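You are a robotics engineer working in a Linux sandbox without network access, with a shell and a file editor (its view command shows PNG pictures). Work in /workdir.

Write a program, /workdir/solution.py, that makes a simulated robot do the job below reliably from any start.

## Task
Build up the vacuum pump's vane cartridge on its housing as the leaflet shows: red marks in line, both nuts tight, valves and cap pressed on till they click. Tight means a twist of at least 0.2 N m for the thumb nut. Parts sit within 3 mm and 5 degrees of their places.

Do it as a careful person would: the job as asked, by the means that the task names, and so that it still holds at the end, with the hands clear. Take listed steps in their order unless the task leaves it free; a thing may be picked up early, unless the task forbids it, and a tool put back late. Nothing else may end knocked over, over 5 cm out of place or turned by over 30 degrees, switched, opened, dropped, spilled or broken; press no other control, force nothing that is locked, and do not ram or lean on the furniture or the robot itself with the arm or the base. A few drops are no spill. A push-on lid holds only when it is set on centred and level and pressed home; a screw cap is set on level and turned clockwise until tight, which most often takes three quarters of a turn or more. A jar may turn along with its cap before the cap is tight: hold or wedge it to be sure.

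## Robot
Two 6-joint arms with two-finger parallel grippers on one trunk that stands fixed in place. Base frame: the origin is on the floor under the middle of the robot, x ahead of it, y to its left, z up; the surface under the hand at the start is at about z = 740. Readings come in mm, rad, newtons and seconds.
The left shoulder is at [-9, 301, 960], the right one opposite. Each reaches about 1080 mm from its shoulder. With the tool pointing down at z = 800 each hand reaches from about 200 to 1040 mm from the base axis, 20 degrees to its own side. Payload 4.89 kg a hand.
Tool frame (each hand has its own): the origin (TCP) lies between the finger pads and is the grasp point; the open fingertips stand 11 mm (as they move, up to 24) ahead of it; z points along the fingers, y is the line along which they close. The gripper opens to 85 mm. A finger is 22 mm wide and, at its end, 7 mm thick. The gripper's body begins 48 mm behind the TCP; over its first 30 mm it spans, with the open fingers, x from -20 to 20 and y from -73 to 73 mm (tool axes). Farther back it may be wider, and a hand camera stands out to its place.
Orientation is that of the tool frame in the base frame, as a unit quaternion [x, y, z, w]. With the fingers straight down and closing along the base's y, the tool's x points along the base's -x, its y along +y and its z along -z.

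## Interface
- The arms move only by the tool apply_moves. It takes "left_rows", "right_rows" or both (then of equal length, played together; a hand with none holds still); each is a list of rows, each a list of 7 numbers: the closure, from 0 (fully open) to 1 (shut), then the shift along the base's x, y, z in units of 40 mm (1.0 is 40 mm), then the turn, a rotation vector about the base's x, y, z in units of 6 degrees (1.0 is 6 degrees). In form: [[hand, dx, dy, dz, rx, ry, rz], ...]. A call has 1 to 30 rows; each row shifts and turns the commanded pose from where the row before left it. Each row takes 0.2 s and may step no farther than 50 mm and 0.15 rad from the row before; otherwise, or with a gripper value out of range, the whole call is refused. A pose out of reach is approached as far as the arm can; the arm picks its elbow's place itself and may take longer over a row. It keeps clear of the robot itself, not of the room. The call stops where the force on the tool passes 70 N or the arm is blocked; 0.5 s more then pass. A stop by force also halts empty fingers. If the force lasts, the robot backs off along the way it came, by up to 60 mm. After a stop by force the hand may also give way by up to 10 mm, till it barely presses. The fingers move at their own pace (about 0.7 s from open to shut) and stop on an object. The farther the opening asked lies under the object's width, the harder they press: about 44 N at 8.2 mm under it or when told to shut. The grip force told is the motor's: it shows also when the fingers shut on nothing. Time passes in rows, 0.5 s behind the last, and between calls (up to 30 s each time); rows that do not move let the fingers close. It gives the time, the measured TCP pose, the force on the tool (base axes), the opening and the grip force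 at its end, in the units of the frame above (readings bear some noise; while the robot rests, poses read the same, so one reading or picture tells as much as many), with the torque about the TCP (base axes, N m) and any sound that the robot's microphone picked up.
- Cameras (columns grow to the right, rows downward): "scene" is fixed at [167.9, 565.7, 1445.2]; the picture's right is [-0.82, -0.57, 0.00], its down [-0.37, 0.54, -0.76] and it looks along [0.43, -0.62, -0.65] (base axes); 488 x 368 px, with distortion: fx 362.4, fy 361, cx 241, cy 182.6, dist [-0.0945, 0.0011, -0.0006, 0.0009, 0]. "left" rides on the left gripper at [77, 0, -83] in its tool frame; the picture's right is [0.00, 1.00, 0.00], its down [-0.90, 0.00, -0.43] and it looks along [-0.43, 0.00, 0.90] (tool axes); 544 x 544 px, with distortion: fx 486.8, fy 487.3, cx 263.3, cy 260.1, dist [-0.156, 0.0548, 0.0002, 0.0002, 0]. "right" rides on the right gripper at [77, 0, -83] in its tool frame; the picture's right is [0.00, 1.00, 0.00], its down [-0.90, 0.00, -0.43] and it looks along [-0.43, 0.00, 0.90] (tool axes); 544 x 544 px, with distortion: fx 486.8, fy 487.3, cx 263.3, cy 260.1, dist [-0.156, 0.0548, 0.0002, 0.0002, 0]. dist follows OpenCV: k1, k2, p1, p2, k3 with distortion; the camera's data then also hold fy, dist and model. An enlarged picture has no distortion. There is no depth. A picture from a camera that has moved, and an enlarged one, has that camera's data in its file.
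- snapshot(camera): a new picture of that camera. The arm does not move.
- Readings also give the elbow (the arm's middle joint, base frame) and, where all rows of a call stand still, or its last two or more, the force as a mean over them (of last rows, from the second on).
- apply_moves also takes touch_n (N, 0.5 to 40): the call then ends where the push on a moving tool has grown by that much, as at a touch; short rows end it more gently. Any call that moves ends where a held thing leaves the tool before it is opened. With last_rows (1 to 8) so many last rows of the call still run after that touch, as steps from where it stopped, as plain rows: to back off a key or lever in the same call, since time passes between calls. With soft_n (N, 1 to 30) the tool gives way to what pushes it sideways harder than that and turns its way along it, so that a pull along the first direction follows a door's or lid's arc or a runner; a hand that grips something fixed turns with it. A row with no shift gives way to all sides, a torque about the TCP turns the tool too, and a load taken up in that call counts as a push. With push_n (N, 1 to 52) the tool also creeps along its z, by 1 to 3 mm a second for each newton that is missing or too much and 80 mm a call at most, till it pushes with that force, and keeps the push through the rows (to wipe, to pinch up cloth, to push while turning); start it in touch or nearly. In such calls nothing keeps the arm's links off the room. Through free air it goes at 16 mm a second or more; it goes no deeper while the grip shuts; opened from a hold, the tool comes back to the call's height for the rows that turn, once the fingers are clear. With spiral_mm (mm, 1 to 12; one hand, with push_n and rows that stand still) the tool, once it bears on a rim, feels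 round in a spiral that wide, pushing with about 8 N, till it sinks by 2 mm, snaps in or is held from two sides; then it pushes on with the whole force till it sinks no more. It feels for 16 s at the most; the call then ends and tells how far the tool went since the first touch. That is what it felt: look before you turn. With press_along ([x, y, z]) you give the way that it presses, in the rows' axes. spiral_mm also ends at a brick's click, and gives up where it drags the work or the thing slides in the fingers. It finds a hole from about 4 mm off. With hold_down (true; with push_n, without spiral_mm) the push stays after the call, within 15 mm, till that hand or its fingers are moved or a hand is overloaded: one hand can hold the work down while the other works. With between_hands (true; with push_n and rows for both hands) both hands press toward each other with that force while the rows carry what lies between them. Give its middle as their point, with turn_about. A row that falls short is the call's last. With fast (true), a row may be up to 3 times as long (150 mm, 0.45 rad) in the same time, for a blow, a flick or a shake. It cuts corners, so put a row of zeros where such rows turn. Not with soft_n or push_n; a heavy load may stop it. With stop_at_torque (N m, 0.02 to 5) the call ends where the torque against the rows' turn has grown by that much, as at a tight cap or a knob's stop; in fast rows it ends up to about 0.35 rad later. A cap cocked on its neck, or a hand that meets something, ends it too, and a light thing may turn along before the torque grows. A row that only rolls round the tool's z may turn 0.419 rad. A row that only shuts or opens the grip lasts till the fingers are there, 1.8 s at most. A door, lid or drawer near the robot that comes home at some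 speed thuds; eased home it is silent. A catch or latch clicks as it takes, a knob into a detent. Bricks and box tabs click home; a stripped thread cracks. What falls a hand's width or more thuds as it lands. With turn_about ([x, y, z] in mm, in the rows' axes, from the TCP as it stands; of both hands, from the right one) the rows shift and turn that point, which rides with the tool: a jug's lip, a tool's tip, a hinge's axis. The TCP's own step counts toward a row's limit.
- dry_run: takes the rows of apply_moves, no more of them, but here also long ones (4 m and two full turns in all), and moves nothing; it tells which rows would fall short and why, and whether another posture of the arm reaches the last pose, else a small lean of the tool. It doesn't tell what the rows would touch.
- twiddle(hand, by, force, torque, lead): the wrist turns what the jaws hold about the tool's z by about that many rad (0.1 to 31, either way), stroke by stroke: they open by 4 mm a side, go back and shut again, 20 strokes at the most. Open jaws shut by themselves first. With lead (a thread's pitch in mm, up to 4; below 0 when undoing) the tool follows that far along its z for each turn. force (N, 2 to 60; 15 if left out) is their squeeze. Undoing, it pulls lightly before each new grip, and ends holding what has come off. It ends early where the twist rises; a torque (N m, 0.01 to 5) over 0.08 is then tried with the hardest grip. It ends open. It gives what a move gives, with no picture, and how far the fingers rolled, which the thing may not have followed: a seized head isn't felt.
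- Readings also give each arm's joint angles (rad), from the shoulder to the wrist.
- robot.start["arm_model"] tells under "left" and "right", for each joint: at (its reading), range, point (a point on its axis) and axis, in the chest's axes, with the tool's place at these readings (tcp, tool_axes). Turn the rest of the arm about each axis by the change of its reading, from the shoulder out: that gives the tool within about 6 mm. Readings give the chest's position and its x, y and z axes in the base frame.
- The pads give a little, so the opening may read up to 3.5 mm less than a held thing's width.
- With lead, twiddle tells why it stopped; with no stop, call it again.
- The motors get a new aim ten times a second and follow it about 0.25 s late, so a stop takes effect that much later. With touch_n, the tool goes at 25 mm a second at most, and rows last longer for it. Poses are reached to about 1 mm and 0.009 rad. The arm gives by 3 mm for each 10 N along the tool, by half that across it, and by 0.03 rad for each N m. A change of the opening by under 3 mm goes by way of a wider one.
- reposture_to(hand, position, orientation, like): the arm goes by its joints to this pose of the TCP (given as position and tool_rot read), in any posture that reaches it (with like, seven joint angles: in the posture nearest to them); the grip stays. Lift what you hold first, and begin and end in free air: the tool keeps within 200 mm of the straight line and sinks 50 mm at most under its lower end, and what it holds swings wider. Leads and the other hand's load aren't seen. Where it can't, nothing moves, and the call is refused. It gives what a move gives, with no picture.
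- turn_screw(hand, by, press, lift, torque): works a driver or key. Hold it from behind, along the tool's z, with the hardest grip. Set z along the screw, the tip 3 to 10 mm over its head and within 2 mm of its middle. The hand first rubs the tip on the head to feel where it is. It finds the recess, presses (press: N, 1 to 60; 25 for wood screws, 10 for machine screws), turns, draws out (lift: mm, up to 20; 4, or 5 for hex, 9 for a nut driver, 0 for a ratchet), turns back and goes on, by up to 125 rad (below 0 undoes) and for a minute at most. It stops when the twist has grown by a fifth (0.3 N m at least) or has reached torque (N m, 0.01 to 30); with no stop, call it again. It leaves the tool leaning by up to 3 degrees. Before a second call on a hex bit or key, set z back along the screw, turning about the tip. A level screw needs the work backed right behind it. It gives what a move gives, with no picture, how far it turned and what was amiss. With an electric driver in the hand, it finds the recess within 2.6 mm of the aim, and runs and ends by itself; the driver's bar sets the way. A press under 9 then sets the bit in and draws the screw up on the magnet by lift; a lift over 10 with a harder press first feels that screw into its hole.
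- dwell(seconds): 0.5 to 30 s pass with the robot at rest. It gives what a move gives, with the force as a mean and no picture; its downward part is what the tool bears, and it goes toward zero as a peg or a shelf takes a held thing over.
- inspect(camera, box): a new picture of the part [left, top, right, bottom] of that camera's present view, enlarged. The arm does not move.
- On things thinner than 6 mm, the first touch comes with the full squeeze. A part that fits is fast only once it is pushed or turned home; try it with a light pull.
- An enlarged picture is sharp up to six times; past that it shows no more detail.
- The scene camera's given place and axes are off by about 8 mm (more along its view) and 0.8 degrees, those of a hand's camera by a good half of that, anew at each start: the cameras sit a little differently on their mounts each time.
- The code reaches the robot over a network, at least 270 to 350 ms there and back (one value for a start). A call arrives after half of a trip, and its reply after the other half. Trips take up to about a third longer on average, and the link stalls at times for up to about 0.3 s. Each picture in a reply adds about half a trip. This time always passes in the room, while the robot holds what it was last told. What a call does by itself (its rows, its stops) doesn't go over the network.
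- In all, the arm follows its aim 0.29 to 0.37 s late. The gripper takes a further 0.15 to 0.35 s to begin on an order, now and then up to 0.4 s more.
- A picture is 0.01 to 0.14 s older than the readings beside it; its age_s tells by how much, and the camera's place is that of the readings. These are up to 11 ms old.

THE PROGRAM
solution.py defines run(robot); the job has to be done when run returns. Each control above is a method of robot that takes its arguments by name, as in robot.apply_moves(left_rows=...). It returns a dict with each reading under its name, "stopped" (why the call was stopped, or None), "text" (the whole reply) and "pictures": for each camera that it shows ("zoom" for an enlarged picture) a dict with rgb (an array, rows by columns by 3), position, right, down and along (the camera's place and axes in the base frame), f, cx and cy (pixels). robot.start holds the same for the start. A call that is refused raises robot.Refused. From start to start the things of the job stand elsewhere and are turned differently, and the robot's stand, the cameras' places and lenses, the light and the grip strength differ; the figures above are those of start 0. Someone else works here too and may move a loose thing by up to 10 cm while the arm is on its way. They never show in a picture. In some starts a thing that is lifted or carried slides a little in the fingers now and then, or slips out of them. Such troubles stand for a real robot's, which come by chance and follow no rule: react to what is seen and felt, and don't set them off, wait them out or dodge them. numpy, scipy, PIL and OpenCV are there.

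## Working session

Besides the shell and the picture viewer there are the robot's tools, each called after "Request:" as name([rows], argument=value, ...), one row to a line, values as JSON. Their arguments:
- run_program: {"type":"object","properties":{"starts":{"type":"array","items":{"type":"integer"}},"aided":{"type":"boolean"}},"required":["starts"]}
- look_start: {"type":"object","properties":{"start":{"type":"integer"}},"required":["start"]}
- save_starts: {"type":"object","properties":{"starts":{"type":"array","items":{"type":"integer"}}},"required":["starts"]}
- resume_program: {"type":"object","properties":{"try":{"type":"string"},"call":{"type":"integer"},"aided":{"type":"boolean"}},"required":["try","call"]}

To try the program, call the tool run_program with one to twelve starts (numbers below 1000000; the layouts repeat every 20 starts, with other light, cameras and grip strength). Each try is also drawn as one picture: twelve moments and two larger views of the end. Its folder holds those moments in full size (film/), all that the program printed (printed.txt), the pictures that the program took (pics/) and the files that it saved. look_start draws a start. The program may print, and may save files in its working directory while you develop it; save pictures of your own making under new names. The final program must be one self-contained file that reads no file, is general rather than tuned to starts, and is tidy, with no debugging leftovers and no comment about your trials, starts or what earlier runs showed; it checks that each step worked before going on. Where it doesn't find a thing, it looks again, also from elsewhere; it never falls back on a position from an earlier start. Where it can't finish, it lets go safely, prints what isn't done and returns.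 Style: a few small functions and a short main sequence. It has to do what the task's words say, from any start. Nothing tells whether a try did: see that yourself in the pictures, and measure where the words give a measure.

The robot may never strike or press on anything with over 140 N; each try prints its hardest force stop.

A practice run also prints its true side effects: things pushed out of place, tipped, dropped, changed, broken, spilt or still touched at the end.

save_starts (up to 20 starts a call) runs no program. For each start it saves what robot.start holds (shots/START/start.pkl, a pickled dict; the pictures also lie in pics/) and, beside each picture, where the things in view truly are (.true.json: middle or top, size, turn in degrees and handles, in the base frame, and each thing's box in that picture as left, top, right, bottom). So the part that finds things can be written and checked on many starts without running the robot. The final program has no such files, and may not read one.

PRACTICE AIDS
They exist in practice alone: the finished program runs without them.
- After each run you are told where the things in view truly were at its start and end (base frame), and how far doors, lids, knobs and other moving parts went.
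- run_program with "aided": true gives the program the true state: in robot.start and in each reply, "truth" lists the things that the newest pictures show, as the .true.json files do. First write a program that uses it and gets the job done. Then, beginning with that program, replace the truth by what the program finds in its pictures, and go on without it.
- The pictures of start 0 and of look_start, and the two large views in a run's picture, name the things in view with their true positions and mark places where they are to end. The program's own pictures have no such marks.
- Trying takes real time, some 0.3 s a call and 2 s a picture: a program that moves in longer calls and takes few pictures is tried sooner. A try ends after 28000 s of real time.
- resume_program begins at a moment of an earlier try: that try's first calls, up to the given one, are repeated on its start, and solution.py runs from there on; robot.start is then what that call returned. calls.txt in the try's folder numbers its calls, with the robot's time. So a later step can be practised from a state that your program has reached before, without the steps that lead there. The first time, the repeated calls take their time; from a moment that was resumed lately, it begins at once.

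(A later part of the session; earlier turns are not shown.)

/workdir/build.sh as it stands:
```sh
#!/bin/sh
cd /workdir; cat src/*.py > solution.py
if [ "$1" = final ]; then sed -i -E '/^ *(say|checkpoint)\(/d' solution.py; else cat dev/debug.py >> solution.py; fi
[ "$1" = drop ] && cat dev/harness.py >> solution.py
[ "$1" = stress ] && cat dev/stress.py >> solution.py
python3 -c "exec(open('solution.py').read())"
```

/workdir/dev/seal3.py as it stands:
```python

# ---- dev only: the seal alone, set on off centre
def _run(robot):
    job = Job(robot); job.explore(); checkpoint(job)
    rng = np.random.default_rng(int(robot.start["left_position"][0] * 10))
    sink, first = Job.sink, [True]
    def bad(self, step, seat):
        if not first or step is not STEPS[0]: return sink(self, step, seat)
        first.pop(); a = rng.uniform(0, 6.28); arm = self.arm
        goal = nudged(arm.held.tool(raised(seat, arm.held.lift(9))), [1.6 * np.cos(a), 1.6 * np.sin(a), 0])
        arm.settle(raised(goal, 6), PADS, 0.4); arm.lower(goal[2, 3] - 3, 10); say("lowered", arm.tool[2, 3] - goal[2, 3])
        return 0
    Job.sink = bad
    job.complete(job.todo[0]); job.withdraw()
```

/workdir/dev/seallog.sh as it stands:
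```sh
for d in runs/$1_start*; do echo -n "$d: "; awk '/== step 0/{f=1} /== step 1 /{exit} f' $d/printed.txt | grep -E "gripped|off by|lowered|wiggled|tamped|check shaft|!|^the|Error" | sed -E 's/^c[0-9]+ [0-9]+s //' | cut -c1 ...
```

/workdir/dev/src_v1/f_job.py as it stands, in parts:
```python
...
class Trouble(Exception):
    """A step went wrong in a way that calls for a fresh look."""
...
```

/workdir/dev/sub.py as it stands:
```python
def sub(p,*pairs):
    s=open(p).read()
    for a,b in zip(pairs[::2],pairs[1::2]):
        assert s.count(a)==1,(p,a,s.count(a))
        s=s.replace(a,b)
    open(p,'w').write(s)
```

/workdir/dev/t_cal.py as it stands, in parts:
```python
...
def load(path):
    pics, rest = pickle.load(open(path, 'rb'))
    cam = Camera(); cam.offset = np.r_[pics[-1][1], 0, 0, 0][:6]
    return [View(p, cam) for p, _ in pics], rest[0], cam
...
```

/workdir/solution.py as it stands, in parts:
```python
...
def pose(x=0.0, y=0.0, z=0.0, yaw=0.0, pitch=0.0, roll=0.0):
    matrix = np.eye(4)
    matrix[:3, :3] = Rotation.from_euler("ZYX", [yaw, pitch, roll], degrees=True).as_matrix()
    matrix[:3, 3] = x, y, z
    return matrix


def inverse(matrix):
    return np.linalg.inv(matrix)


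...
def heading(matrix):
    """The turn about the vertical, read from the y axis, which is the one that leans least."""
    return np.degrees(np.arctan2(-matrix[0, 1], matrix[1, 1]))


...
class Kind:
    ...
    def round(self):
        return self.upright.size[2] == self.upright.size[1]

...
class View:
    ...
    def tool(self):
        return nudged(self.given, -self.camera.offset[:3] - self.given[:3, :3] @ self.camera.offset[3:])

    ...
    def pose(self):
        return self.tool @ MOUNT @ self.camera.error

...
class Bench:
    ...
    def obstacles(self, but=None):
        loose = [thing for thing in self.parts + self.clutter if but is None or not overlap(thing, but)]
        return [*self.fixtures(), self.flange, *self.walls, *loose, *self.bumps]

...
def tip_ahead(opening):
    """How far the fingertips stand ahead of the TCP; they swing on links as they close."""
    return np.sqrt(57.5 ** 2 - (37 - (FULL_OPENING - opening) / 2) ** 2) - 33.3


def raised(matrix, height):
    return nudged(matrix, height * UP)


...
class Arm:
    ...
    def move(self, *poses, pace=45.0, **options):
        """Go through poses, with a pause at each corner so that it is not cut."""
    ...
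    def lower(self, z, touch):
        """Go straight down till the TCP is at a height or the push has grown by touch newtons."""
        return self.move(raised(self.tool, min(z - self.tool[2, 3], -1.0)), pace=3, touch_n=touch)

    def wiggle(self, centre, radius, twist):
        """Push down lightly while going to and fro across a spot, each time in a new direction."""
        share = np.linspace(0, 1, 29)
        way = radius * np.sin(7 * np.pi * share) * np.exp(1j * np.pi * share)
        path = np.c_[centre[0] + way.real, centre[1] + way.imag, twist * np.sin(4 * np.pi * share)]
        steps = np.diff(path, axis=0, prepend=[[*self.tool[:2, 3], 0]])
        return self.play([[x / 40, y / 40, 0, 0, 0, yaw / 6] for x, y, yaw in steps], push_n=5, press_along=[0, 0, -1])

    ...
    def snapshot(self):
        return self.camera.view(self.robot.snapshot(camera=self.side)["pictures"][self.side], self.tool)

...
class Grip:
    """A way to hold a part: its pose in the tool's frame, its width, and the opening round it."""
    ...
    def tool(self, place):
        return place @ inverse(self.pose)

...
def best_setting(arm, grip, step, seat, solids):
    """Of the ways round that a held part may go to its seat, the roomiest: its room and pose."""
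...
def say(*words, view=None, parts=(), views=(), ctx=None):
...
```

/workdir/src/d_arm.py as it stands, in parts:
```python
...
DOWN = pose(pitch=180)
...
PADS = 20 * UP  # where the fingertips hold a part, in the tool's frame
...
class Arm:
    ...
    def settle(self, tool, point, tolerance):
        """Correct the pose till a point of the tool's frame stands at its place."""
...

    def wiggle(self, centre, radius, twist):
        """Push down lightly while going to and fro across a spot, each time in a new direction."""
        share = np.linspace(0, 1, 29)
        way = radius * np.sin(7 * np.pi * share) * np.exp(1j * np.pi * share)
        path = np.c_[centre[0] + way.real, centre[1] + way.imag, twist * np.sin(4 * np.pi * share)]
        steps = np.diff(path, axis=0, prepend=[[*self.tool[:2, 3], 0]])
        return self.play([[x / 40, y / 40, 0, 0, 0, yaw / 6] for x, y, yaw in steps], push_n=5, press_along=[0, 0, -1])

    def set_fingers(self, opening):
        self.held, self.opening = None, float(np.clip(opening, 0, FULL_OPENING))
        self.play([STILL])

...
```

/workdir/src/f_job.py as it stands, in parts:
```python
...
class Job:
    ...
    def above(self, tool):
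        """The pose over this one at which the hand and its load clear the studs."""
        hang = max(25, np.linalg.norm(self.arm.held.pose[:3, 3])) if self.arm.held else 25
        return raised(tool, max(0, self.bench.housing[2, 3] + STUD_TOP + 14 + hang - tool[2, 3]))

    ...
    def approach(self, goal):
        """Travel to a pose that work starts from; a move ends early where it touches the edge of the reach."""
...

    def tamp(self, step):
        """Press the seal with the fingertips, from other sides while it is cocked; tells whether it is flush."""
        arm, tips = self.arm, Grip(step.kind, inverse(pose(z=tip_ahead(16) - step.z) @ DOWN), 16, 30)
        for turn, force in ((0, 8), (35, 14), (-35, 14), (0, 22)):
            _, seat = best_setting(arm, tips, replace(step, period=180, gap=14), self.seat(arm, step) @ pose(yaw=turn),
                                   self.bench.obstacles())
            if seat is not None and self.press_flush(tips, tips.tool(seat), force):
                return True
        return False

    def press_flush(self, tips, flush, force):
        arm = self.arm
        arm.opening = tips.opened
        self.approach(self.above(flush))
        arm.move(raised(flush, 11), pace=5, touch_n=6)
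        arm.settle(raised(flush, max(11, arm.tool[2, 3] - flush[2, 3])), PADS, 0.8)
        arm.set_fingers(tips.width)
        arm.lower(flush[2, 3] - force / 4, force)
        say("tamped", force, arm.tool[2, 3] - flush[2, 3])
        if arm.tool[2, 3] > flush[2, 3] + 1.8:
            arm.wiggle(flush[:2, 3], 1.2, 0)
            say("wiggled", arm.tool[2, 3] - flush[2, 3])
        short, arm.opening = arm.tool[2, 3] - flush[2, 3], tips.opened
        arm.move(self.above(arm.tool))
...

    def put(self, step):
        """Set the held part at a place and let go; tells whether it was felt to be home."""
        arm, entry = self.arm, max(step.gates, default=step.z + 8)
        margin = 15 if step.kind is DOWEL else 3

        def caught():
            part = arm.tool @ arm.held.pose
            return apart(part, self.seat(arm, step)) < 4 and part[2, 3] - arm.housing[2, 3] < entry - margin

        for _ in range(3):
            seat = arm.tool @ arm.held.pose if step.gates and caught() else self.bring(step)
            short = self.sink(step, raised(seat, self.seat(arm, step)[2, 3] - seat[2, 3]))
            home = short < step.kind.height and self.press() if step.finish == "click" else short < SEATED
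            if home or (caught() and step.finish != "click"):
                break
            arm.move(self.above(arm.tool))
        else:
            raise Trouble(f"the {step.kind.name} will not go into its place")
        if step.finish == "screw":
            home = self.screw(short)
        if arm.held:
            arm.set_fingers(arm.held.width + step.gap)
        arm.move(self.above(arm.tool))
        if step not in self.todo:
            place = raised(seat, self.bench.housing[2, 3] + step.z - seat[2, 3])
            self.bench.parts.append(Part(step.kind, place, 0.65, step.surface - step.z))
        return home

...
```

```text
........................................................................................................................................................................................................................................................................................................................................................................................................................................................................................................................................................................................................................................................................................................................................................................................................................................................................................................................................................................................................................................................................................................................................................................................................................................................................................................................................................................................................................................................................................................................................................................................................................................................................................................................................................................................................................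...........................................................................................................................................................................................................................................................................................................................................................................................................................................................................................................................................................................................................................................................................................................................................................................

start 615: the program ran to its end; ended at 163 s after 82 calls; force stops 0; side effects: none; picture: runs/031_start615/film.png
truly, at the start (base frame, mm): shaft seal middle [765.0, 15.0, 744.0], turned -20.0 degrees; tall rotor middle [614.0, 44.0, 752.0], turned 30.0 degrees; tall stator middle [696.0, 305.0, 752.0], turned 106.0 degrees; tall vane middle [828.0, -206.0, 764.0], turned -90.0 degrees; tall vane middle [828.0, -242.0, 764.0], turned -90.0 degrees; short rotor middle [516.0, 121.0, 748.0], turned 133.0 degrees; short stator middle [741.0, 175.0, 748.0], turned -38.0 degrees; short vane middle [762.0, -41.0, 748.0], turned -95.0 degrees; short vane middle [902.0, -367.0, 748.0], turned -77.0 degrees; middle plate middle [858.0, 61.0, 745.0], turned -78.0 degrees; end cover middle [646.0, -59.0, 749.0], turned -162.0 degrees; dowel pin middle [864.0, -224.0, 794.0], turned -90.0 degrees; spacer collar middle [958.0, -324.0, 745.0], turned 30.0 degrees; dowel pin middle [864.0, -296.0, 794.0], turned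 -90.0 degrees; spacer collar middle [724.0, -213.0, 745.0], turned 174.0 degrees; thumb nut middle [784.0, -371.0, 747.0], turned -28.0 degrees
truly, at the end (base frame, mm): shaft seal middle [816.0, -60.0, 775.0], turned 98.0 degrees; tall stator middle [696.0, 305.0, 752.0], turned 106.0 degrees; tall vane middle [828.0, -206.0, 764.0], turned -90.0 degrees; tall vane middle [828.0, -242.0, 764.0], turned -90.0 degrees; short stator middle [741.0, 175.0, 748.0], turned -38.0 degrees; short vane middle [762.0, -41.0, 748.0], turned -95.0 degrees; short vane middle [902.0, -367.0, 748.0], turned -77.0 degrees; middle plate middle [858.0, 61.0, 745.0], turned -78.0 degrees; end cover middle [646.0, -59.0, 749.0], turned -162.0 degrees; dowel pin middle [864.0, -224.0, 794.0], turned -90.0 degrees; spacer collar middle [958.0, -324.0, 745.0], turned 30.0 degrees; dowel pin middle [864.0, -296.0, 794.0], turned -90.0 degrees; spacer collar middle [724.0, -213.0, 745.0], turned 174.0 degrees; thumb nut middle [784.0, -371.0, 747.0], turned -28.0 degrees; thumb nut middle [657.0, -190.0, 747.0], turned -165.0 degrees; exhaust valve middle [884.0, -61.0, 746.0], turned 41.0 degrees
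................................................................................................................................................................................................................................................................................................................................................................................................................................................................................................................................................................................................................................................................................................................................................................................................................................................................................................................................................................................................................................................................................................................................................................................................................................................................................................................................................................................................................................................................................................................................................................................................................................................................................................................................................................................................................................................................................................................................................................................................................................................................................................................................................................................................................................................................................................................................................................................................................................................................................................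...................................................................................................

start 616: the program ran to its end; ended at 151 s after 78 calls; force stops 0; side effects: none; picture: runs/031_start616/film.png
truly, at the start (base frame, mm): shaft seal middle [596.0, -224.0, 744.0], turned -13.0 degrees; tall rotor middle [776.0, 227.0, 752.0], turned 18.0 degrees; tall stator middle [690.0, -123.0, 752.0], turned -69.0 degrees; tall vane middle [828.0, -206.0, 764.0], turned -90.0 degrees; tall vane middle [828.0, -242.0, 764.0], turned -90.0 degrees; short rotor middle [571.0, 30.0, 748.0], turned -85.0 degrees; short stator middle [660.0, 134.0, 748.0], turned -118.0 degrees; short vane middle [662.0, -222.0, 748.0], turned 155.0 degrees; middle plate middle [779.0, 65.0, 745.0], turned 77.0 degrees; end cover middle [559.0, -98.0, 749.0], turned -124.0 degrees; dowel pin middle [864.0, -224.0, 794.0], turned -90.0 degrees; spacer collar middle [676.0, -260.0, 745.0], turned -167.0 degrees; dowel pin middle [864.0, -296.0, 794.0], turned -90.0 degrees; spacer collar middle [929.0, -355.0, 745.0], turned 162.0 degrees; thumb nut middle [646.0, 44.0, 747.0], turned 140.0 degrees; exhaust valve middle [607.0, -414.0, 746.0], turned 153.0 degrees
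truly, at the end (base frame, mm): shaft seal middle [816.0, -60.0, 775.0], turned 39.0 degrees; tall rotor middle [776.0, 227.0, 752.0], turned 18.0 degrees; tall stator middle [690.0, -123.0, 752.0], turned -69.0 degrees; tall vane middle [828.0, -206.0, 764.0], turned -90.0 degrees; tall vane middle [828.0, -242.0, 764.0], turned -90.0 degrees; short rotor middle [571.0, 30.0, 748.0], turned -85.0 degrees; short stator middle [660.0, 134.0, 748.0], turned -118.0 degrees; short vane middle [662.0, -222.0, 748.0], turned 155.0 degrees; short vane middle [898.0, -128.0, 748.0], turned 6.0 degrees; middle plate middle [779.0, 65.0, 745.0], turned 77.0 degrees; end cover middle [559.0, -98.0, 749.0], turned -124.0 degrees; dowel pin middle [864.0, -224.0, 794.0], turned -90.0 degrees; spacer collar middle [676.0, -260.0, 745.0], turned -167.0 degrees; dowel pin middle [864.0, -296.0, 794.0], turned -90.0 degrees; spacer collar middle [929.0, -355.0, 745.0], turned 162.0 degrees; thumb nut middle [646.0, 44.0, 747.0], turned 140.0 degrees
...................................................................................................................................................................................................................................................................................................................................................................................................................................................................................................................................................................................................................................................................................................................................................................................................................................................................................................................................................................................................................................................................................................................................................................................................................................................................................................................................................................................................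................................................................................................................................................................................................................................................................................................................................................................................................................................................................................................................................................................................................................................................................................................................................................................................................................................................................................................................................................................................................................................................................................................................................................................................................

start 617: the program ran to its end; ended at 175 s after 86 calls; force stops 0; side effects: none; picture: runs/031_start617/film.png
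truly, at the start (base frame, mm): shaft seal middle [517.0, -179.0, 744.0], turned -140.0 degrees; tall rotor middle [588.0, 203.0, 752.0], turned 68.0 degrees; tall stator middle [556.0, 107.0, 752.0], turned 118.0 degrees; tall vane middle [728.0, -206.0, 764.0], turned -90.0 degrees; short rotor middle [733.0, 271.0, 748.0], turned 142.0 degrees; short stator middle [655.0, 77.0, 748.0], turned 86.0 degrees; short vane middle [728.0, -136.0, 748.0], turned -73.0 degrees; short vane middle [625.0, -211.0, 748.0], turned -25.0 degrees; middle plate middle [924.0, 216.0, 745.0], turned 3.0 degrees; end cover middle [578.0, -46.0, 749.0], turned 94.0 degrees; spacer collar middle [665.0, -282.0, 745.0], turned 45.0 degrees; dowel pin middle [764.0, -296.0, 794.0], turned -90.0 degrees; spacer collar middle [602.0, -294.0, 745.0], turned -131.0 degrees; thumb nut middle [375.0, -295.0, 747.0], turned 64.0 degrees; exhaust valve middle [511.0, -78.0, 746.0], turned 57.0 degrees; thumb nut middle [651.0, -438.0, 747.0], turned -83.0 degrees
truly, at the end (base frame, mm): shaft seal middle [716.0, -60.0, 779.0], turned -115.0 degrees; tall rotor middle [588.0, 203.0, 752.0], turned 68.0 degrees; tall stator middle [556.0, 107.0, 752.0], turned 118.0 degrees; tall vane middle [728.0, -206.0, 764.0], turned -90.0 degrees; tall vane middle [728.0, -242.0, 764.0], turned -90.0 degrees; short rotor middle [733.0, 271.0, 748.0], turned 142.0 degrees; short stator middle [655.0, 77.0, 748.0], turned 86.0 degrees; short vane middle [728.0, -136.0, 748.0], turned -73.0 degrees; short vane middle [625.0, -211.0, 748.0], turned -25.0 degrees; middle plate middle [924.0, 216.0, 745.0], turned 3.0 degrees; end cover middle [578.0, -46.0, 749.0], turned 94.0 degrees; dowel pin middle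 [764.0, -224.0, 794.0], turned -90.0 degrees; spacer collar middle [665.0, -282.0, 745.0], turned 45.0 degrees; dowel pin middle [764.0, -296.0, 794.0], turned -90.0 degrees; spacer collar middle [602.0, -294.0, 745.0], turned -131.0 degrees; thumb nut middle [375.0, -295.0, 747.0], turned 64.0 degrees
...............................................................................................................................................................................................................................................................................................................................................................................................................................................................................................................................................................................................................................................................................................................................................................................................................................................................................................................................................................................................................................................................................................................................................................................................................................................................................................................................................................................................................................................................................................................................................................................................................................................................................................................................................................................................................................................................................................................................................................................................................................................................................................................................................................................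....................................................................................................................................................................................................................................................................................................................................................................................................................

start 618: the program ran to its end; ended at 158 s after 81 calls; force stops 0; side effects: none; picture: runs/031_start618/film.png
truly, at the start (base frame, mm): shaft seal middle [578.0, -449.0, 744.0], turned 147.0 degrees; tall rotor middle [683.0, 130.0, 752.0], turned 30.0 degrees; tall stator middle [750.0, 41.0, 752.0], turned 171.0 degrees; tall vane middle [728.0, -256.0, 764.0], turned -90.0 degrees; tall vane middle [728.0, -292.0, 764.0], turned -90.0 degrees; short rotor middle [555.0, 134.0, 748.0], turned 113.0 degrees; short stator middle [483.0, -75.0, 748.0], turned -99.0 degrees; short vane middle [517.0, -194.0, 748.0], turned 174.0 degrees; short vane middle [682.0, -119.0, 760.0], turned -63.0 degrees; middle plate middle [786.0, 277.0, 745.0], turned 7.0 degrees; end cover middle [384.0, -22.0, 749.0], turned 91.0 degrees; dowel pin middle [764.0, -274.0, 794.0], turned -90.0 degrees; spacer collar middle [569.0, -266.0, 745.0], turned 137.0 degrees; dowel pin middle [764.0, -346.0, 794.0], turned -90.0 degrees; spacer collar middle [780.0, -183.0, 745.0], turned -118.0 degrees; thumb nut middle [425.0, -231.0, 747.0], turned 51.0 degrees
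truly, at the end (base frame, mm): shaft seal middle [716.0, -110.0, 775.0], turned -147.0 degrees; tall rotor middle [683.0, 130.0, 752.0], turned 30.0 degrees; tall stator middle [750.0, 41.0, 752.0], turned 171.0 degrees; tall vane middle [728.0, -256.0, 764.0], turned -90.0 degrees; tall vane middle [728.0, -292.0, 764.0], turned -90.0 degrees; short rotor middle [555.0, 134.0, 748.0], turned 113.0 degrees; short stator middle [483.0, -75.0, 748.0], turned -99.0 degrees; short vane middle [517.0, -194.0, 748.0], turned 174.0 degrees; short vane middle [682.0, -119.0, 760.0], turned -63.0 degrees; middle plate middle [786.0, 277.0, 745.0], turned 7.0 degrees; end cover middle [384.0, -22.0, 749.0], turned 91.0 degrees; dowel pin middle [764.0, -274.0, 794.0], turned -90.0 degrees; spacer collar middle [569.0, -266.0, 745.0], turned 137.0 degrees; dowel pin middle [764.0, -346.0, 794.0], turned -90.0 degrees; spacer collar middle [780.0, -183.0, 745.0], turned -118.0 degrees; thumb nut middle [425.0, -231.0, 747.0], turned 51.0 degrees
.................................................................................................................................................................................................................................................................................................................................................................................................................................................................................................................................................................................................................................................................................................................................................................................................................................................................................................................................................................................................................................................................................................................................................................................................................................................................................................................................................................................................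..................................................................................................................................................................................................................................................................................................................................................................................................................................................................................................................................................................................................................................................................................................................................................................................................................................................................................................................................................................................................................................................................................................................................................................................................

start 619: the program ran to its end; ended at 165 s after 86 calls; force stops 0; side effects: none; picture: runs/031_start619/film.png
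truly, at the start (base frame, mm): shaft seal middle [623.0, -274.0, 744.0], turned -107.0 degrees; tall rotor middle [684.0, 23.0, 752.0], turned 159.0 degrees; tall stator middle [450.0, 91.0, 752.0], turned -20.0 degrees; tall vane middle [728.0, -256.0, 764.0], turned -90.0 degrees; tall vane middle [728.0, -292.0, 764.0], turned -90.0 degrees; short rotor middle [684.0, 111.0, 748.0], turned -88.0 degrees; short stator middle [584.0, 36.0, 748.0], turned -172.0 degrees; short vane middle [618.0, -326.0, 748.0], turned -69.0 degrees; short vane middle [757.0, -466.0, 748.0], turned -28.0 degrees; middle plate middle [719.0, 269.0, 745.0], turned 175.0 degrees; end cover middle [615.0, -73.0, 749.0], turned -32.0 degrees; dowel pin middle [764.0, -274.0, 794.0], turned -90.0 degrees; spacer collar middle [445.0, -237.0, 745.0], turned -68.0 degrees; dowel pin middle [764.0, -346.0, 794.0], turned -90.0 degrees; spacer collar middle [564.0, -300.0, 745.0], turned 145.0 degrees; thumb nut middle [446.0, -337.0, 747.0], turned -142.0 degrees
truly, at the end (base frame, mm): shaft seal middle [716.0, -110.0, 775.0], turned -58.0 degrees; tall rotor middle [684.0, 23.0, 752.0], turned 159.0 degrees; tall stator middle [450.0, 91.0, 752.0], turned -20.0 degrees; tall vane middle [728.0, -256.0, 764.0], turned -90.0 degrees; tall vane middle [728.0, -292.0, 764.0], turned -90.0 degrees; short rotor middle [684.0, 111.0, 748.0], turned -88.0 degrees; short stator middle [584.0, 36.0, 748.0], turned -172.0 degrees; short vane middle [618.0, -326.0, 748.0], turned -69.0 degrees; short vane middle [757.0, -466.0, 748.0], turned -28.0 degrees; middle plate middle [719.0, 269.0, 745.0], turned 175.0 degrees; end cover middle [615.0, -73.0, 749.0], turned -32.0 degrees; dowel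 pin middle [764.0, -274.0, 794.0], turned -90.0 degrees; spacer collar middle [445.0, -237.0, 745.0], turned -68.0 degrees; dowel pin middle [764.0, -346.0, 794.0], turned -90.0 degrees; spacer collar middle [564.0, -300.0, 745.0], turned 145.0 degrees; thumb nut middle [446.0, -337.0, 747.0], turned -142.0 degrees
..................................................................................................................................................................................................................................................................................................................................................................................................................................................................................................................................................................................................................................................................................................................................................................................................................................................................................................................................................................................................................................................................................................................................................................................................................................................................................................................................................................................................................................................................................................................................................................................................................................................................................................................................................................................................................................................................................................................................................................................................................................................................................................................................................................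.................................................................................................................................................................................................................................................................................................................................................................................................................................

start 620: the program ran to its end; ended at 190 s after 93 calls; force stops 0; side effects: none; picture: runs/031_start620/film.png
truly, at the start (base frame, mm): shaft seal middle [790.0, -171.0, 744.0], turned 15.0 degrees; tall rotor middle [780.0, -56.0, 752.0], turned -8.0 degrees; tall stator middle [534.0, 112.0, 752.0], turned -99.0 degrees; tall vane middle [728.0, -206.0, 764.0], turned -90.0 degrees; tall vane middle [728.0, -242.0, 764.0], turned -90.0 degrees; short rotor middle [660.0, 210.0, 748.0], turned -47.0 degrees; short stator middle [565.0, 302.0, 748.0], turned -32.0 degrees; short vane middle [629.0, -102.0, 748.0], turned -17.0 degrees; short vane middle [653.0, -1.0, 748.0], turned 47.0 degrees; middle plate middle [658.0, 77.0, 745.0], turned 112.0 degrees; end cover middle [544.0, -347.0, 749.0], turned 80.0 degrees; dowel pin middle [764.0, -224.0, 794.0], turned -90.0 degrees; spacer collar middle [575.0, -249.0, 745.0], turned -172.0 degrees; dowel pin middle [764.0, -296.0, 794.0], turned -90.0 degrees; spacer collar middle [508.0, -437.0, 745.0], turned 32.0 degrees; thumb nut middle [501.0, -75.0, 747.0], turned -77.0 degrees
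truly, at the end (base frame, mm): shaft seal middle [716.0, -60.0, 779.0], turned 32.0 degrees; tall rotor middle [780.0, -56.0, 752.0], turned -8.0 degrees; tall stator middle [534.0, 112.0, 752.0], turned -99.0 degrees; tall vane middle [728.0, -206.0, 764.0], turned -90.0 degrees; tall vane middle [728.0, -242.0, 764.0], turned -90.0 degrees; short rotor middle [660.0, 210.0, 748.0], turned -47.0 degrees; short stator middle [565.0, 302.0, 748.0], turned -32.0 degrees; short vane middle [629.0, -102.0, 748.0], turned -17.0 degrees; short vane middle [653.0, -1.0, 748.0], turned 47.0 degrees; middle plate middle [658.0, 77.0, 745.0], turned 112.0 degrees; end cover middle [544.0, -347.0, 749.0], turned 80.0 degrees; dowel pin middle [764.0, -224.0, 794.0], turned -90.0 degrees; spacer collar middle [575.0, -249.0, 745.0], turned -172.0 degrees; dowel pin middle [764.0, -296.0, 794.0], turned -90.0 degrees; spacer collar middle [508.0, -437.0, 745.0], turned 32.0 degrees; thumb nut middle [501.0, -75.0, 747.0], turned -77.0 degrees
.....................................................................................................................................................................................................................................................................................................................................................................................................................................................................................................................................................................................................................................................................................................................................................................................................................................................................................................................................................................................................................................................................................................................................................................................................................................................................................................................................................................................................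..............................................................................................................................................................................................................................................................................................................................................................................................................................................................................................................................................................................................................................................................................................................................................................................................................................................................................................................................................................................................................................................................................................................................................................................................

start 621: the program ran to its end; ended at 159 s after 82 calls; force stops 0; side effects: none; picture: runs/031_start621/film.png
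truly, at the start (base frame, mm): shaft seal middle [511.0, 52.0, 744.0], turned -141.0 degrees; tall rotor middle [698.0, 192.0, 752.0], turned -34.0 degrees; tall stator middle [625.0, 95.0, 752.0], turned 154.0 degrees; tall vane middle [728.0, -206.0, 764.0], turned -90.0 degrees; tall vane middle [728.0, -242.0, 764.0], turned -90.0 degrees; short rotor middle [716.0, 271.0, 748.0], turned -143.0 degrees; short stator middle [600.0, 207.0, 748.0], turned 88.0 degrees; short vane middle [649.0, -221.0, 748.0], turned 38.0 degrees; short vane middle [711.0, -120.0, 760.0], turned 88.0 degrees; middle plate middle [746.0, 75.0, 745.0], turned 77.0 degrees; end cover middle [597.0, -80.0, 749.0], turned -57.0 degrees; dowel pin middle [764.0, -224.0, 794.0], turned -90.0 degrees; spacer collar middle [495.0, 148.0, 745.0], turned 174.0 degrees; dowel pin middle [764.0, -296.0, 794.0], turned -90.0 degrees; spacer collar middle [802.0, -130.0, 745.0], turned -57.0 degrees; thumb nut middle [585.0, -355.0, 747.0], turned -56.0 degrees
truly, at the end (base frame, mm): shaft seal middle [716.0, -60.0, 775.0], turned -113.0 degrees; tall rotor middle [698.0, 192.0, 752.0], turned -34.0 degrees; tall stator middle [625.0, 95.0, 752.0], turned 154.0 degrees; tall vane middle [728.0, -206.0, 764.0], turned -90.0 degrees; tall vane middle [728.0, -242.0, 764.0], turned -90.0 degrees; short rotor middle [716.0, 271.0, 748.0], turned -143.0 degrees; short stator middle [600.0, 207.0, 748.0], turned 88.0 degrees; short vane middle [649.0, -221.0, 748.0], turned 38.0 degrees; short vane middle [711.0, -120.0, 760.0], turned 88.0 degrees; middle plate middle [746.0, 75.0, 745.0], turned 77.0 degrees; end cover middle [597.0, -80.0, 749.0], turned -57.0 degrees; dowel pin middle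 [764.0, -224.0, 794.0], turned -90.0 degrees; spacer collar middle [495.0, 148.0, 745.0], turned 174.0 degrees; dowel pin middle [764.0, -296.0, 794.0], turned -90.0 degrees; spacer collar middle [802.0, -130.0, 745.0], turned -57.0 degrees; thumb nut middle [585.0, -355.0, 747.0], turned -56.0 degrees
...............................................................................................................................................................................................................................................................................................................................................................................................................................................................................................................................................................................................................................................................................................................................................................................................................................................................................................................................................................................................................................................................................................................................................................................................................................................................................................................................................................................................................................................................................................................................................................................................................................................................................................................................................................................................................................................................................................................................................................................................................................................................................................................................................................................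....................................................................................................................................................................................................................................................................................................................................................................................................................
```

```bash
cd /workdir && sh dev/seallog.sh 031
```

```text
031_start612: G 0.|o(0.58,0.04)|o(-0.44,-0.11)|lowered 1.99 |tamped 8 6.79 |wiggled 6.49 |tamped 14 2.99 |wiggled 1.29 |chk True [-0.31 -0.31 0.41] 0.00 0.38 [v2] T:[([|
031_start613: G 0.|o(-0.11,0.17)|o(-0.14,-0.46)|lowered 2.46 |tamped 8 0.46 |chk True [-0.2 -0.09 -0.27] 0.00 0.51 [v2] T:[([|
031_start614: G 0.|o(0.53,0.17)|o(0.23,-0.13)|lowered 2.04 |tamped 8 0.64 |chk True [-0.09 -0.28 0.26] 0.00 0.65 [v2] T:[([|
031_start615: G 0.|o(0.55,1.6)|o(-0.45,-0.2)|lowered 1.72 |tamped 8 0.22 |chk True [ 0.34 -0.08 0.26] 0.00 0.55 [v2] T:[([|
031_start616: G 0.|o(0.55,-0.05)|lowered 1.63 |tamped 8 0.73 |chk True [ 0.03 -0.3 0.57] 0.00 0.58 [v2] T:[([|
031_start617: G 0.|o(-0.03,-0.2)|lowered 0.92 |tamped 8 6.42 |wiggled 6.02 |tamped 14 2.62 |wiggled 1.02 |chk True [ 0.23 -0.24 -0.17] 0.00 0.44 [v2] T:[([|
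031_start618: G 0.|o(0.3,-0.19)|o(0.15,-0.01)|lowered 1.69 |tamped 8 8.88 |wiggled 0.68 |chk True [-0.37 -0.28 0.79] 0.00 0.60 [v2] T:[([|
031_start619: G 0.|o(0.37,0.43)|o(-0.12,-0.26)|lowered 5.75 |tamped 8 0.65 |chk True [ 0.19 -0.19 0.22] 0.00 0.70 [v2] T:[([|
031_start620: G 0.|o(0.06,0.09)|o(-0.04,0.08)|lowered 2.18 |tamped 8 6.28 |wiggled 6.08 |tamped 14 1.98 |wiggled 1.18 |chk True [ 0.37 -0.24 0.08] 0.00 0.37 [v2] T:[([|
031_start621: G 0.|o(-0.12,-0.25)|o(-0.32,1.05)|lowered 1.23 |tamped 8 0.33 |chk True [ 0.17 -0.25 0.71] 0.00 0.63 [v2] T:[([|
```

```bash
cd /workdir && cat dev/mont.py | head -20; python3 - <<'EOF'
import cv2, numpy as np, pickle
ims=[]
for s in (612,617,620,614):
    d=pickle.load(open(f'runs/031_start{s}/v002.pkl','rb'))
    im=d[1]['rgb'][...,::-1]; h=im.shape[0]
    ims.append(cv2.resize(im[h//4:3*h//4,h//4:3*h//4],(500,500),interpolation=cv2.INTER_CUBIC))
    print([t for t in d[-1] if t['name']=='shaft seal'])
cv2.imwrite('/tmp/a.png',np.vstack([np.hstack(ims[:2]),np.hstack(ims[2:])]))
EOF
```

```text
import sys,glob,cv2,numpy as np
def mont(ims,cols=3,size=None,out='/tmp/a.png',labels=None):
    size=size or ims[0].shape[1]
    rows=(len(ims)+cols-1)//cols
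    W=np.zeros((rows*size,cols*size,3),np.uint8)
    for i,im in enumerate(ims):
        k=size/max(im.shape[:2]); im=cv2.resize(im,None,fx=k,fy=k,interpolation=cv2.INTER_AREA)[:size,:size].copy()
        if labels: cv2.putText(im,str(labels[i]),(3,14),0,.45,(0,255,255),1)
        W[(i//cols)*size:(i//cols)*size+im.shape[0],(i%cols)*size:(i%cols)*size+im.shape[1]]=im
    cv2.imwrite(out,W)
if __name__=='__main__':
    cols,size=int(sys.argv[1]),int(sys.argv[2])
    f=sys.argv[3:]
    mont([cv2.imread(x) for x in f],cols,size,labels=[x.split('/')[-1][:-4] for x in f])
[{'name': 'shaft seal', 'centre': [816.0, -60.0, 779.0], 'size': [22.0, 22.0, 8.0], 'yaw': -85.0, 'tilt': 17, 'foot_top_z': [770.0, 787.0]}]
[{'name': 'shaft seal', 'centre': [716.0, -60.0, 779.0], 'size': [22.0, 22.0, 8.0], 'yaw': -115.0, 'tilt': 17, 'foot_top_z': [770.0, 787.0]}]
[{'name': 'shaft seal', 'centre': [716.0, -60.0, 779.0], 'size': [22.0, 22.0, 8.0], 'yaw': 32.0, 'tilt': 18, 'foot_top_z': [771.0, 787.0]}]
[{'name': 'shaft seal', 'centre': [716.0, -160.0, 775.0], 'size': [22.0, 22.0, 8.0], 'yaw': 103.0, 'tilt': 0, 'foot_top_z': [771.0, 779.0]}]
```

View /tmp/a.png

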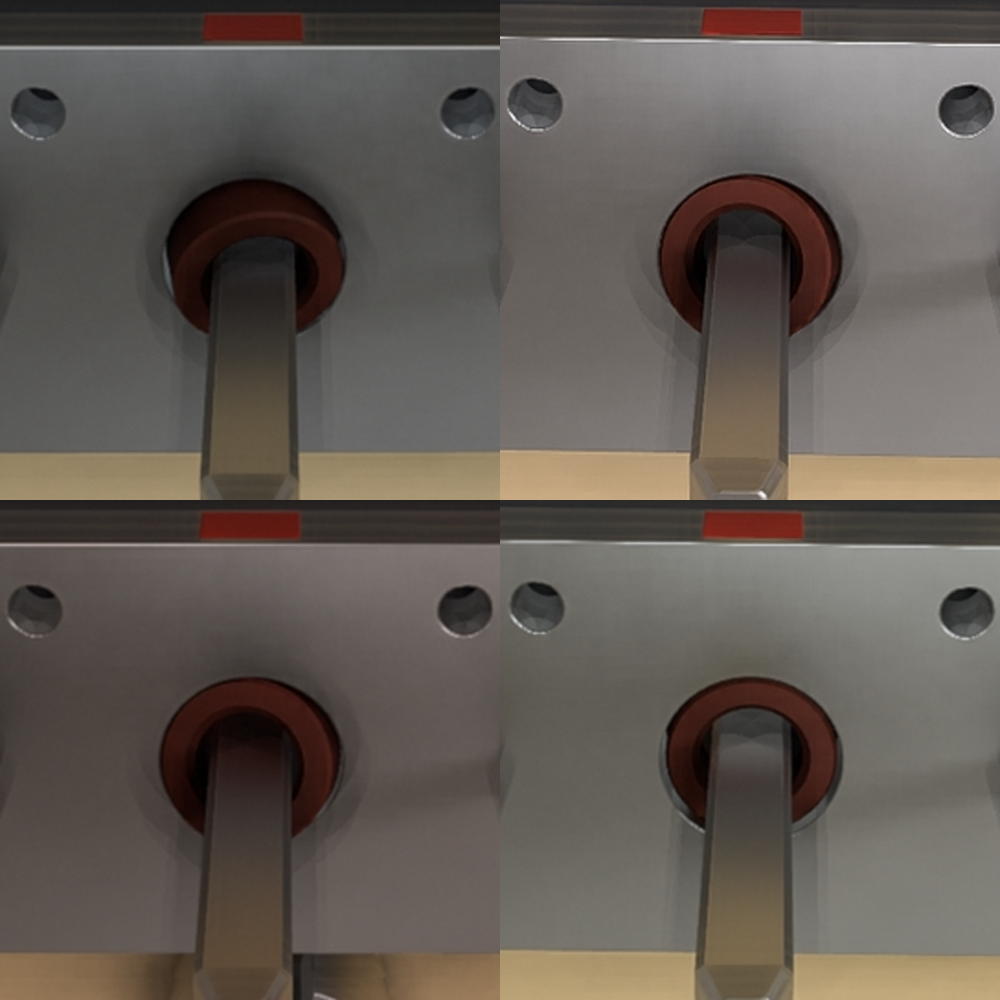

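```bash
cd /workdir && grep -E "^c(6|7|8)[0-9] " runs/031_start617/printed.txt | cut -c1-100; cat > dev/seal1.py <<'EOF'

# ---- dev only: un-cock a seal
def _run(robot):
    robot.start["pictures"] = {"left": None, "right": None}
    robot.start["arm_model"] = {s: {"point": [[-9, 301 * k, 0]]} for s, k in (("left", 1), ("right", -1))}
    arm = Arm(robot, "right" if robot.start["right_position"][2] < 900 else "left"); arm.opening = 16
    flush = 780 + tip_ahead(16)
    def log(tag, r):
        t = {t["name"]: t for t in robot.snapshot(camera=arm.side)["truth"]}.get("shaft seal")
        print(tag, arm.tool[:3, 3] - [0, 0, flush], round(heading(arm.tool)), arm.width, r[arm.side + "_wrist_force"], r[arm.side + "_wrist_torque"], t and (t["centre"], t.get("tilt"), t["yaw"]))
    log("start", robot.start)
    log("lower", arm.lower(flush - 3.5, 14))
    log("wiggle", arm.wiggle(arm.tool[:2, 3], 1.2, 0))
    log("up", arm.move(raised(arm.tool, 10), pace=3, touch_n=10))
    arm.move(raised(arm.tool, 120), pace=3, touch_n=10)
EOF
./build.sh; cat dev/seal1.py >> solution.py
```

```text
c60 108s stopped before gate 16.20 
c64 112s lowered 0.92 
c73 134s tamped 8 6.42 
c74 141s wiggled 6.02 
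c81 158s tamped 14 2.62 
c82 165s wiggled 1.02 
c85 170s check shaft seal True [ 0.23 -0.24 -0.17] 0.00 0.44 [v2] T:[([716.0, -60.0, 779.0], 17)]
c85 170s rotor [0. 0.] -0.00 
c86 175s cpu 11.55 
```

Request:
resume_program(try="031_start617", call=80, aided=true)

```text
start 617: the program ran to its end; ended at 179 s after 9 calls; force stops 0; side effects: none; picture: runs/032_start617/film.png
truly, at the start (base frame, mm): shaft seal middle [517.0, -179.0, 744.0], turned -140.0 degrees; tall rotor middle [588.0, 203.0, 752.0], turned 68.0 degrees; tall stator middle [556.0, 107.0, 752.0], turned 118.0 degrees; tall vane middle [728.0, -206.0, 764.0], turned -90.0 degrees; short rotor middle [733.0, 271.0, 748.0], turned 142.0 degrees; short stator middle [655.0, 77.0, 748.0], turned 86.0 degrees; short vane middle [728.0, -136.0, 748.0], turned -73.0 degrees; short vane middle [625.0, -211.0, 748.0], turned -25.0 degrees; middle plate middle [924.0, 216.0, 745.0], turned 3.0 degrees; end cover middle [578.0, -46.0, 749.0], turned 94.0 degrees; spacer collar middle [665.0, -282.0, 745.0], turned 45.0 degrees; dowel pin middle [764.0, -296.0, 794.0], turned -90.0 degrees; spacer collar middle [602.0, -294.0, 745.0], turned -131.0 degrees; thumb nut middle [375.0, -295.0, 747.0], turned 64.0 degrees; exhaust valve middle [511.0, -78.0, 746.0], turned 57.0 degrees; thumb nut middle [651.0, -438.0, 747.0], turned -83.0 degrees
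truly, at the end (base frame, mm): shaft seal middle [716.0, -60.0, 779.0], turned -114.0 degrees; tall rotor middle [588.0, 203.0, 752.0], turned 68.0 degrees; tall stator middle [556.0, 107.0, 752.0], turned 118.0 degrees; tall vane middle [728.0, -206.0, 764.0], turned -90.0 degrees; tall vane middle [728.0, -242.0, 764.0], turned -90.0 degrees; short rotor middle [733.0, 271.0, 748.0], turned 142.0 degrees; short stator middle [655.0, 77.0, 748.0], turned 86.0 degrees; short vane middle [728.0, -136.0, 748.0], turned -73.0 degrees; short vane middle [625.0, -211.0, 748.0], turned -25.0 degrees; middle plate middle [924.0, 216.0, 745.0], turned 3.0 degrees; end cover middle [578.0, -46.0, 749.0], turned 94.0 degrees; spacer collar middle [665.0, -282.0, 745.0], turned 45.0 degrees; thumb nut middle [375.0, -295.0, 747.0], turned 64.0 degrees; exhaust valve middle [511.0, -78.0, 746.0], turned 57.0 degrees; thumb nut middle [651.0, -438.0, 747.0], turned -83.0 degrees; bearing cap middle [479.0, -14.0, 746.0], turned -128.0 degrees
.....................................................................................................................................................................................................................................................................................................................................................................................................................................................................................................................................................................................................................................................................................................................................................................................................................................................................................................................................................................................................................................................................................................................................................................................................................................................................................................................................................................................................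..............................................................................................................................................................................................................................................................................................................................................................................................................................................................................................................................................................................................................................................................................................................................................................................................................................................................................................................................................................................................................................................................................................................................................................................................
```

```bash
cd /workdir && cut -c1-300 runs/032_start617/printed.txt | grep -v '^\.\.'
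```

```text
start [715.6  -59.6   10.25] -55 16.3 [0.5, 0.1, -0.1] [-0.02, 0.0, 0.0] ([716.0, -60.0, 781.0], 18, -113.0)
lower [716.4  -57.5    2.55] -55 17.3 [0.5, 2.6, 9.2] [0.01, 0.01, 0.01] ([716.0, -60.0, 780.0], 19, -113.0)
wiggle [716.7  -57.7    0.75] -55 16.9 [2.3, 0.6, 5.4] [-0.01, -0.01, 0.01] ([716.0, -60.0, 779.0], 18, -114.0)
up [716.   -58.1    8.65] -55 16.2 [0.0, 0.7, 0.6] [0.01, -0.01, 0.02] ([716.0, -60.0, 779.0], 17, -114.0)
c9 179s cpu 0.08 
```

```bash
cd /workdir && cat > /tmp/e.py <<'EOF'
exec(open('dev/sub.py').read())
s=open('src/f_job.py').read()
a=s.index('    def tamp(self, step):'); b=s.index('    def put(self, step):')
s=s[:a]+'''    def tamp(self, step):
        """Press the seal with the fingertips close by the shaft, as it may have cocked; tells whether it is flush."""
        arm, tips = self.arm, Grip(step.kind, inverse(pose(z=tip_ahead(11) - step.z) @ DOWN), 11, 28)
        _, seat = best_setting(arm, tips, replace(step, period=180), self.seat(arm, step), self.bench.obstacles())
        if seat is None:
            raise Trouble(f"the {step.kind.name} is out of reach")
        flush, arm.opening = tips.tool(seat), tips.opened
        self.approach(self.above(flush))
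        arm.move(raised(flush, 11), pace=5, touch_n=6)
        arm.settle(raised(flush, max(11, arm.tool[2, 3] - flush[2, 3])), PADS, 0.6)
        arm.set_fingers(tips.width)
        for force in (8, 16, 24):
            arm.lower(flush[2, 3] - force / 4, force)
            say("tamped", force, arm.tool[:3, 3] - flush[:3, 3])
            if arm.tool[2, 3] < flush[2, 3] + 1.5:
                break
            arm.wiggle(flush[:2, 3], 1.2 + force / 20, 0, 0.7 * force)
            say("wiggled", arm.tool[:3, 3] - flush[:3, 3])
        home, arm.opening = arm.tool[2, 3] < flush[2, 3] + 1.5, tips.opened
        arm.move(self.above(arm.tool))
        return home

'''+s[b:]
open('src/f_job.py','w').write(s)
sub('src/d_arm.py','def wiggle(self, centre, radius, twist):','def wiggle(self, centre, radius, twist, push=5):','push_n=5, press','push_n=push, press')
EOF
python3 /tmp/e.py; ./build.sh; cat dev/seal3.py >> solution.py
```

```text
(no output)
```

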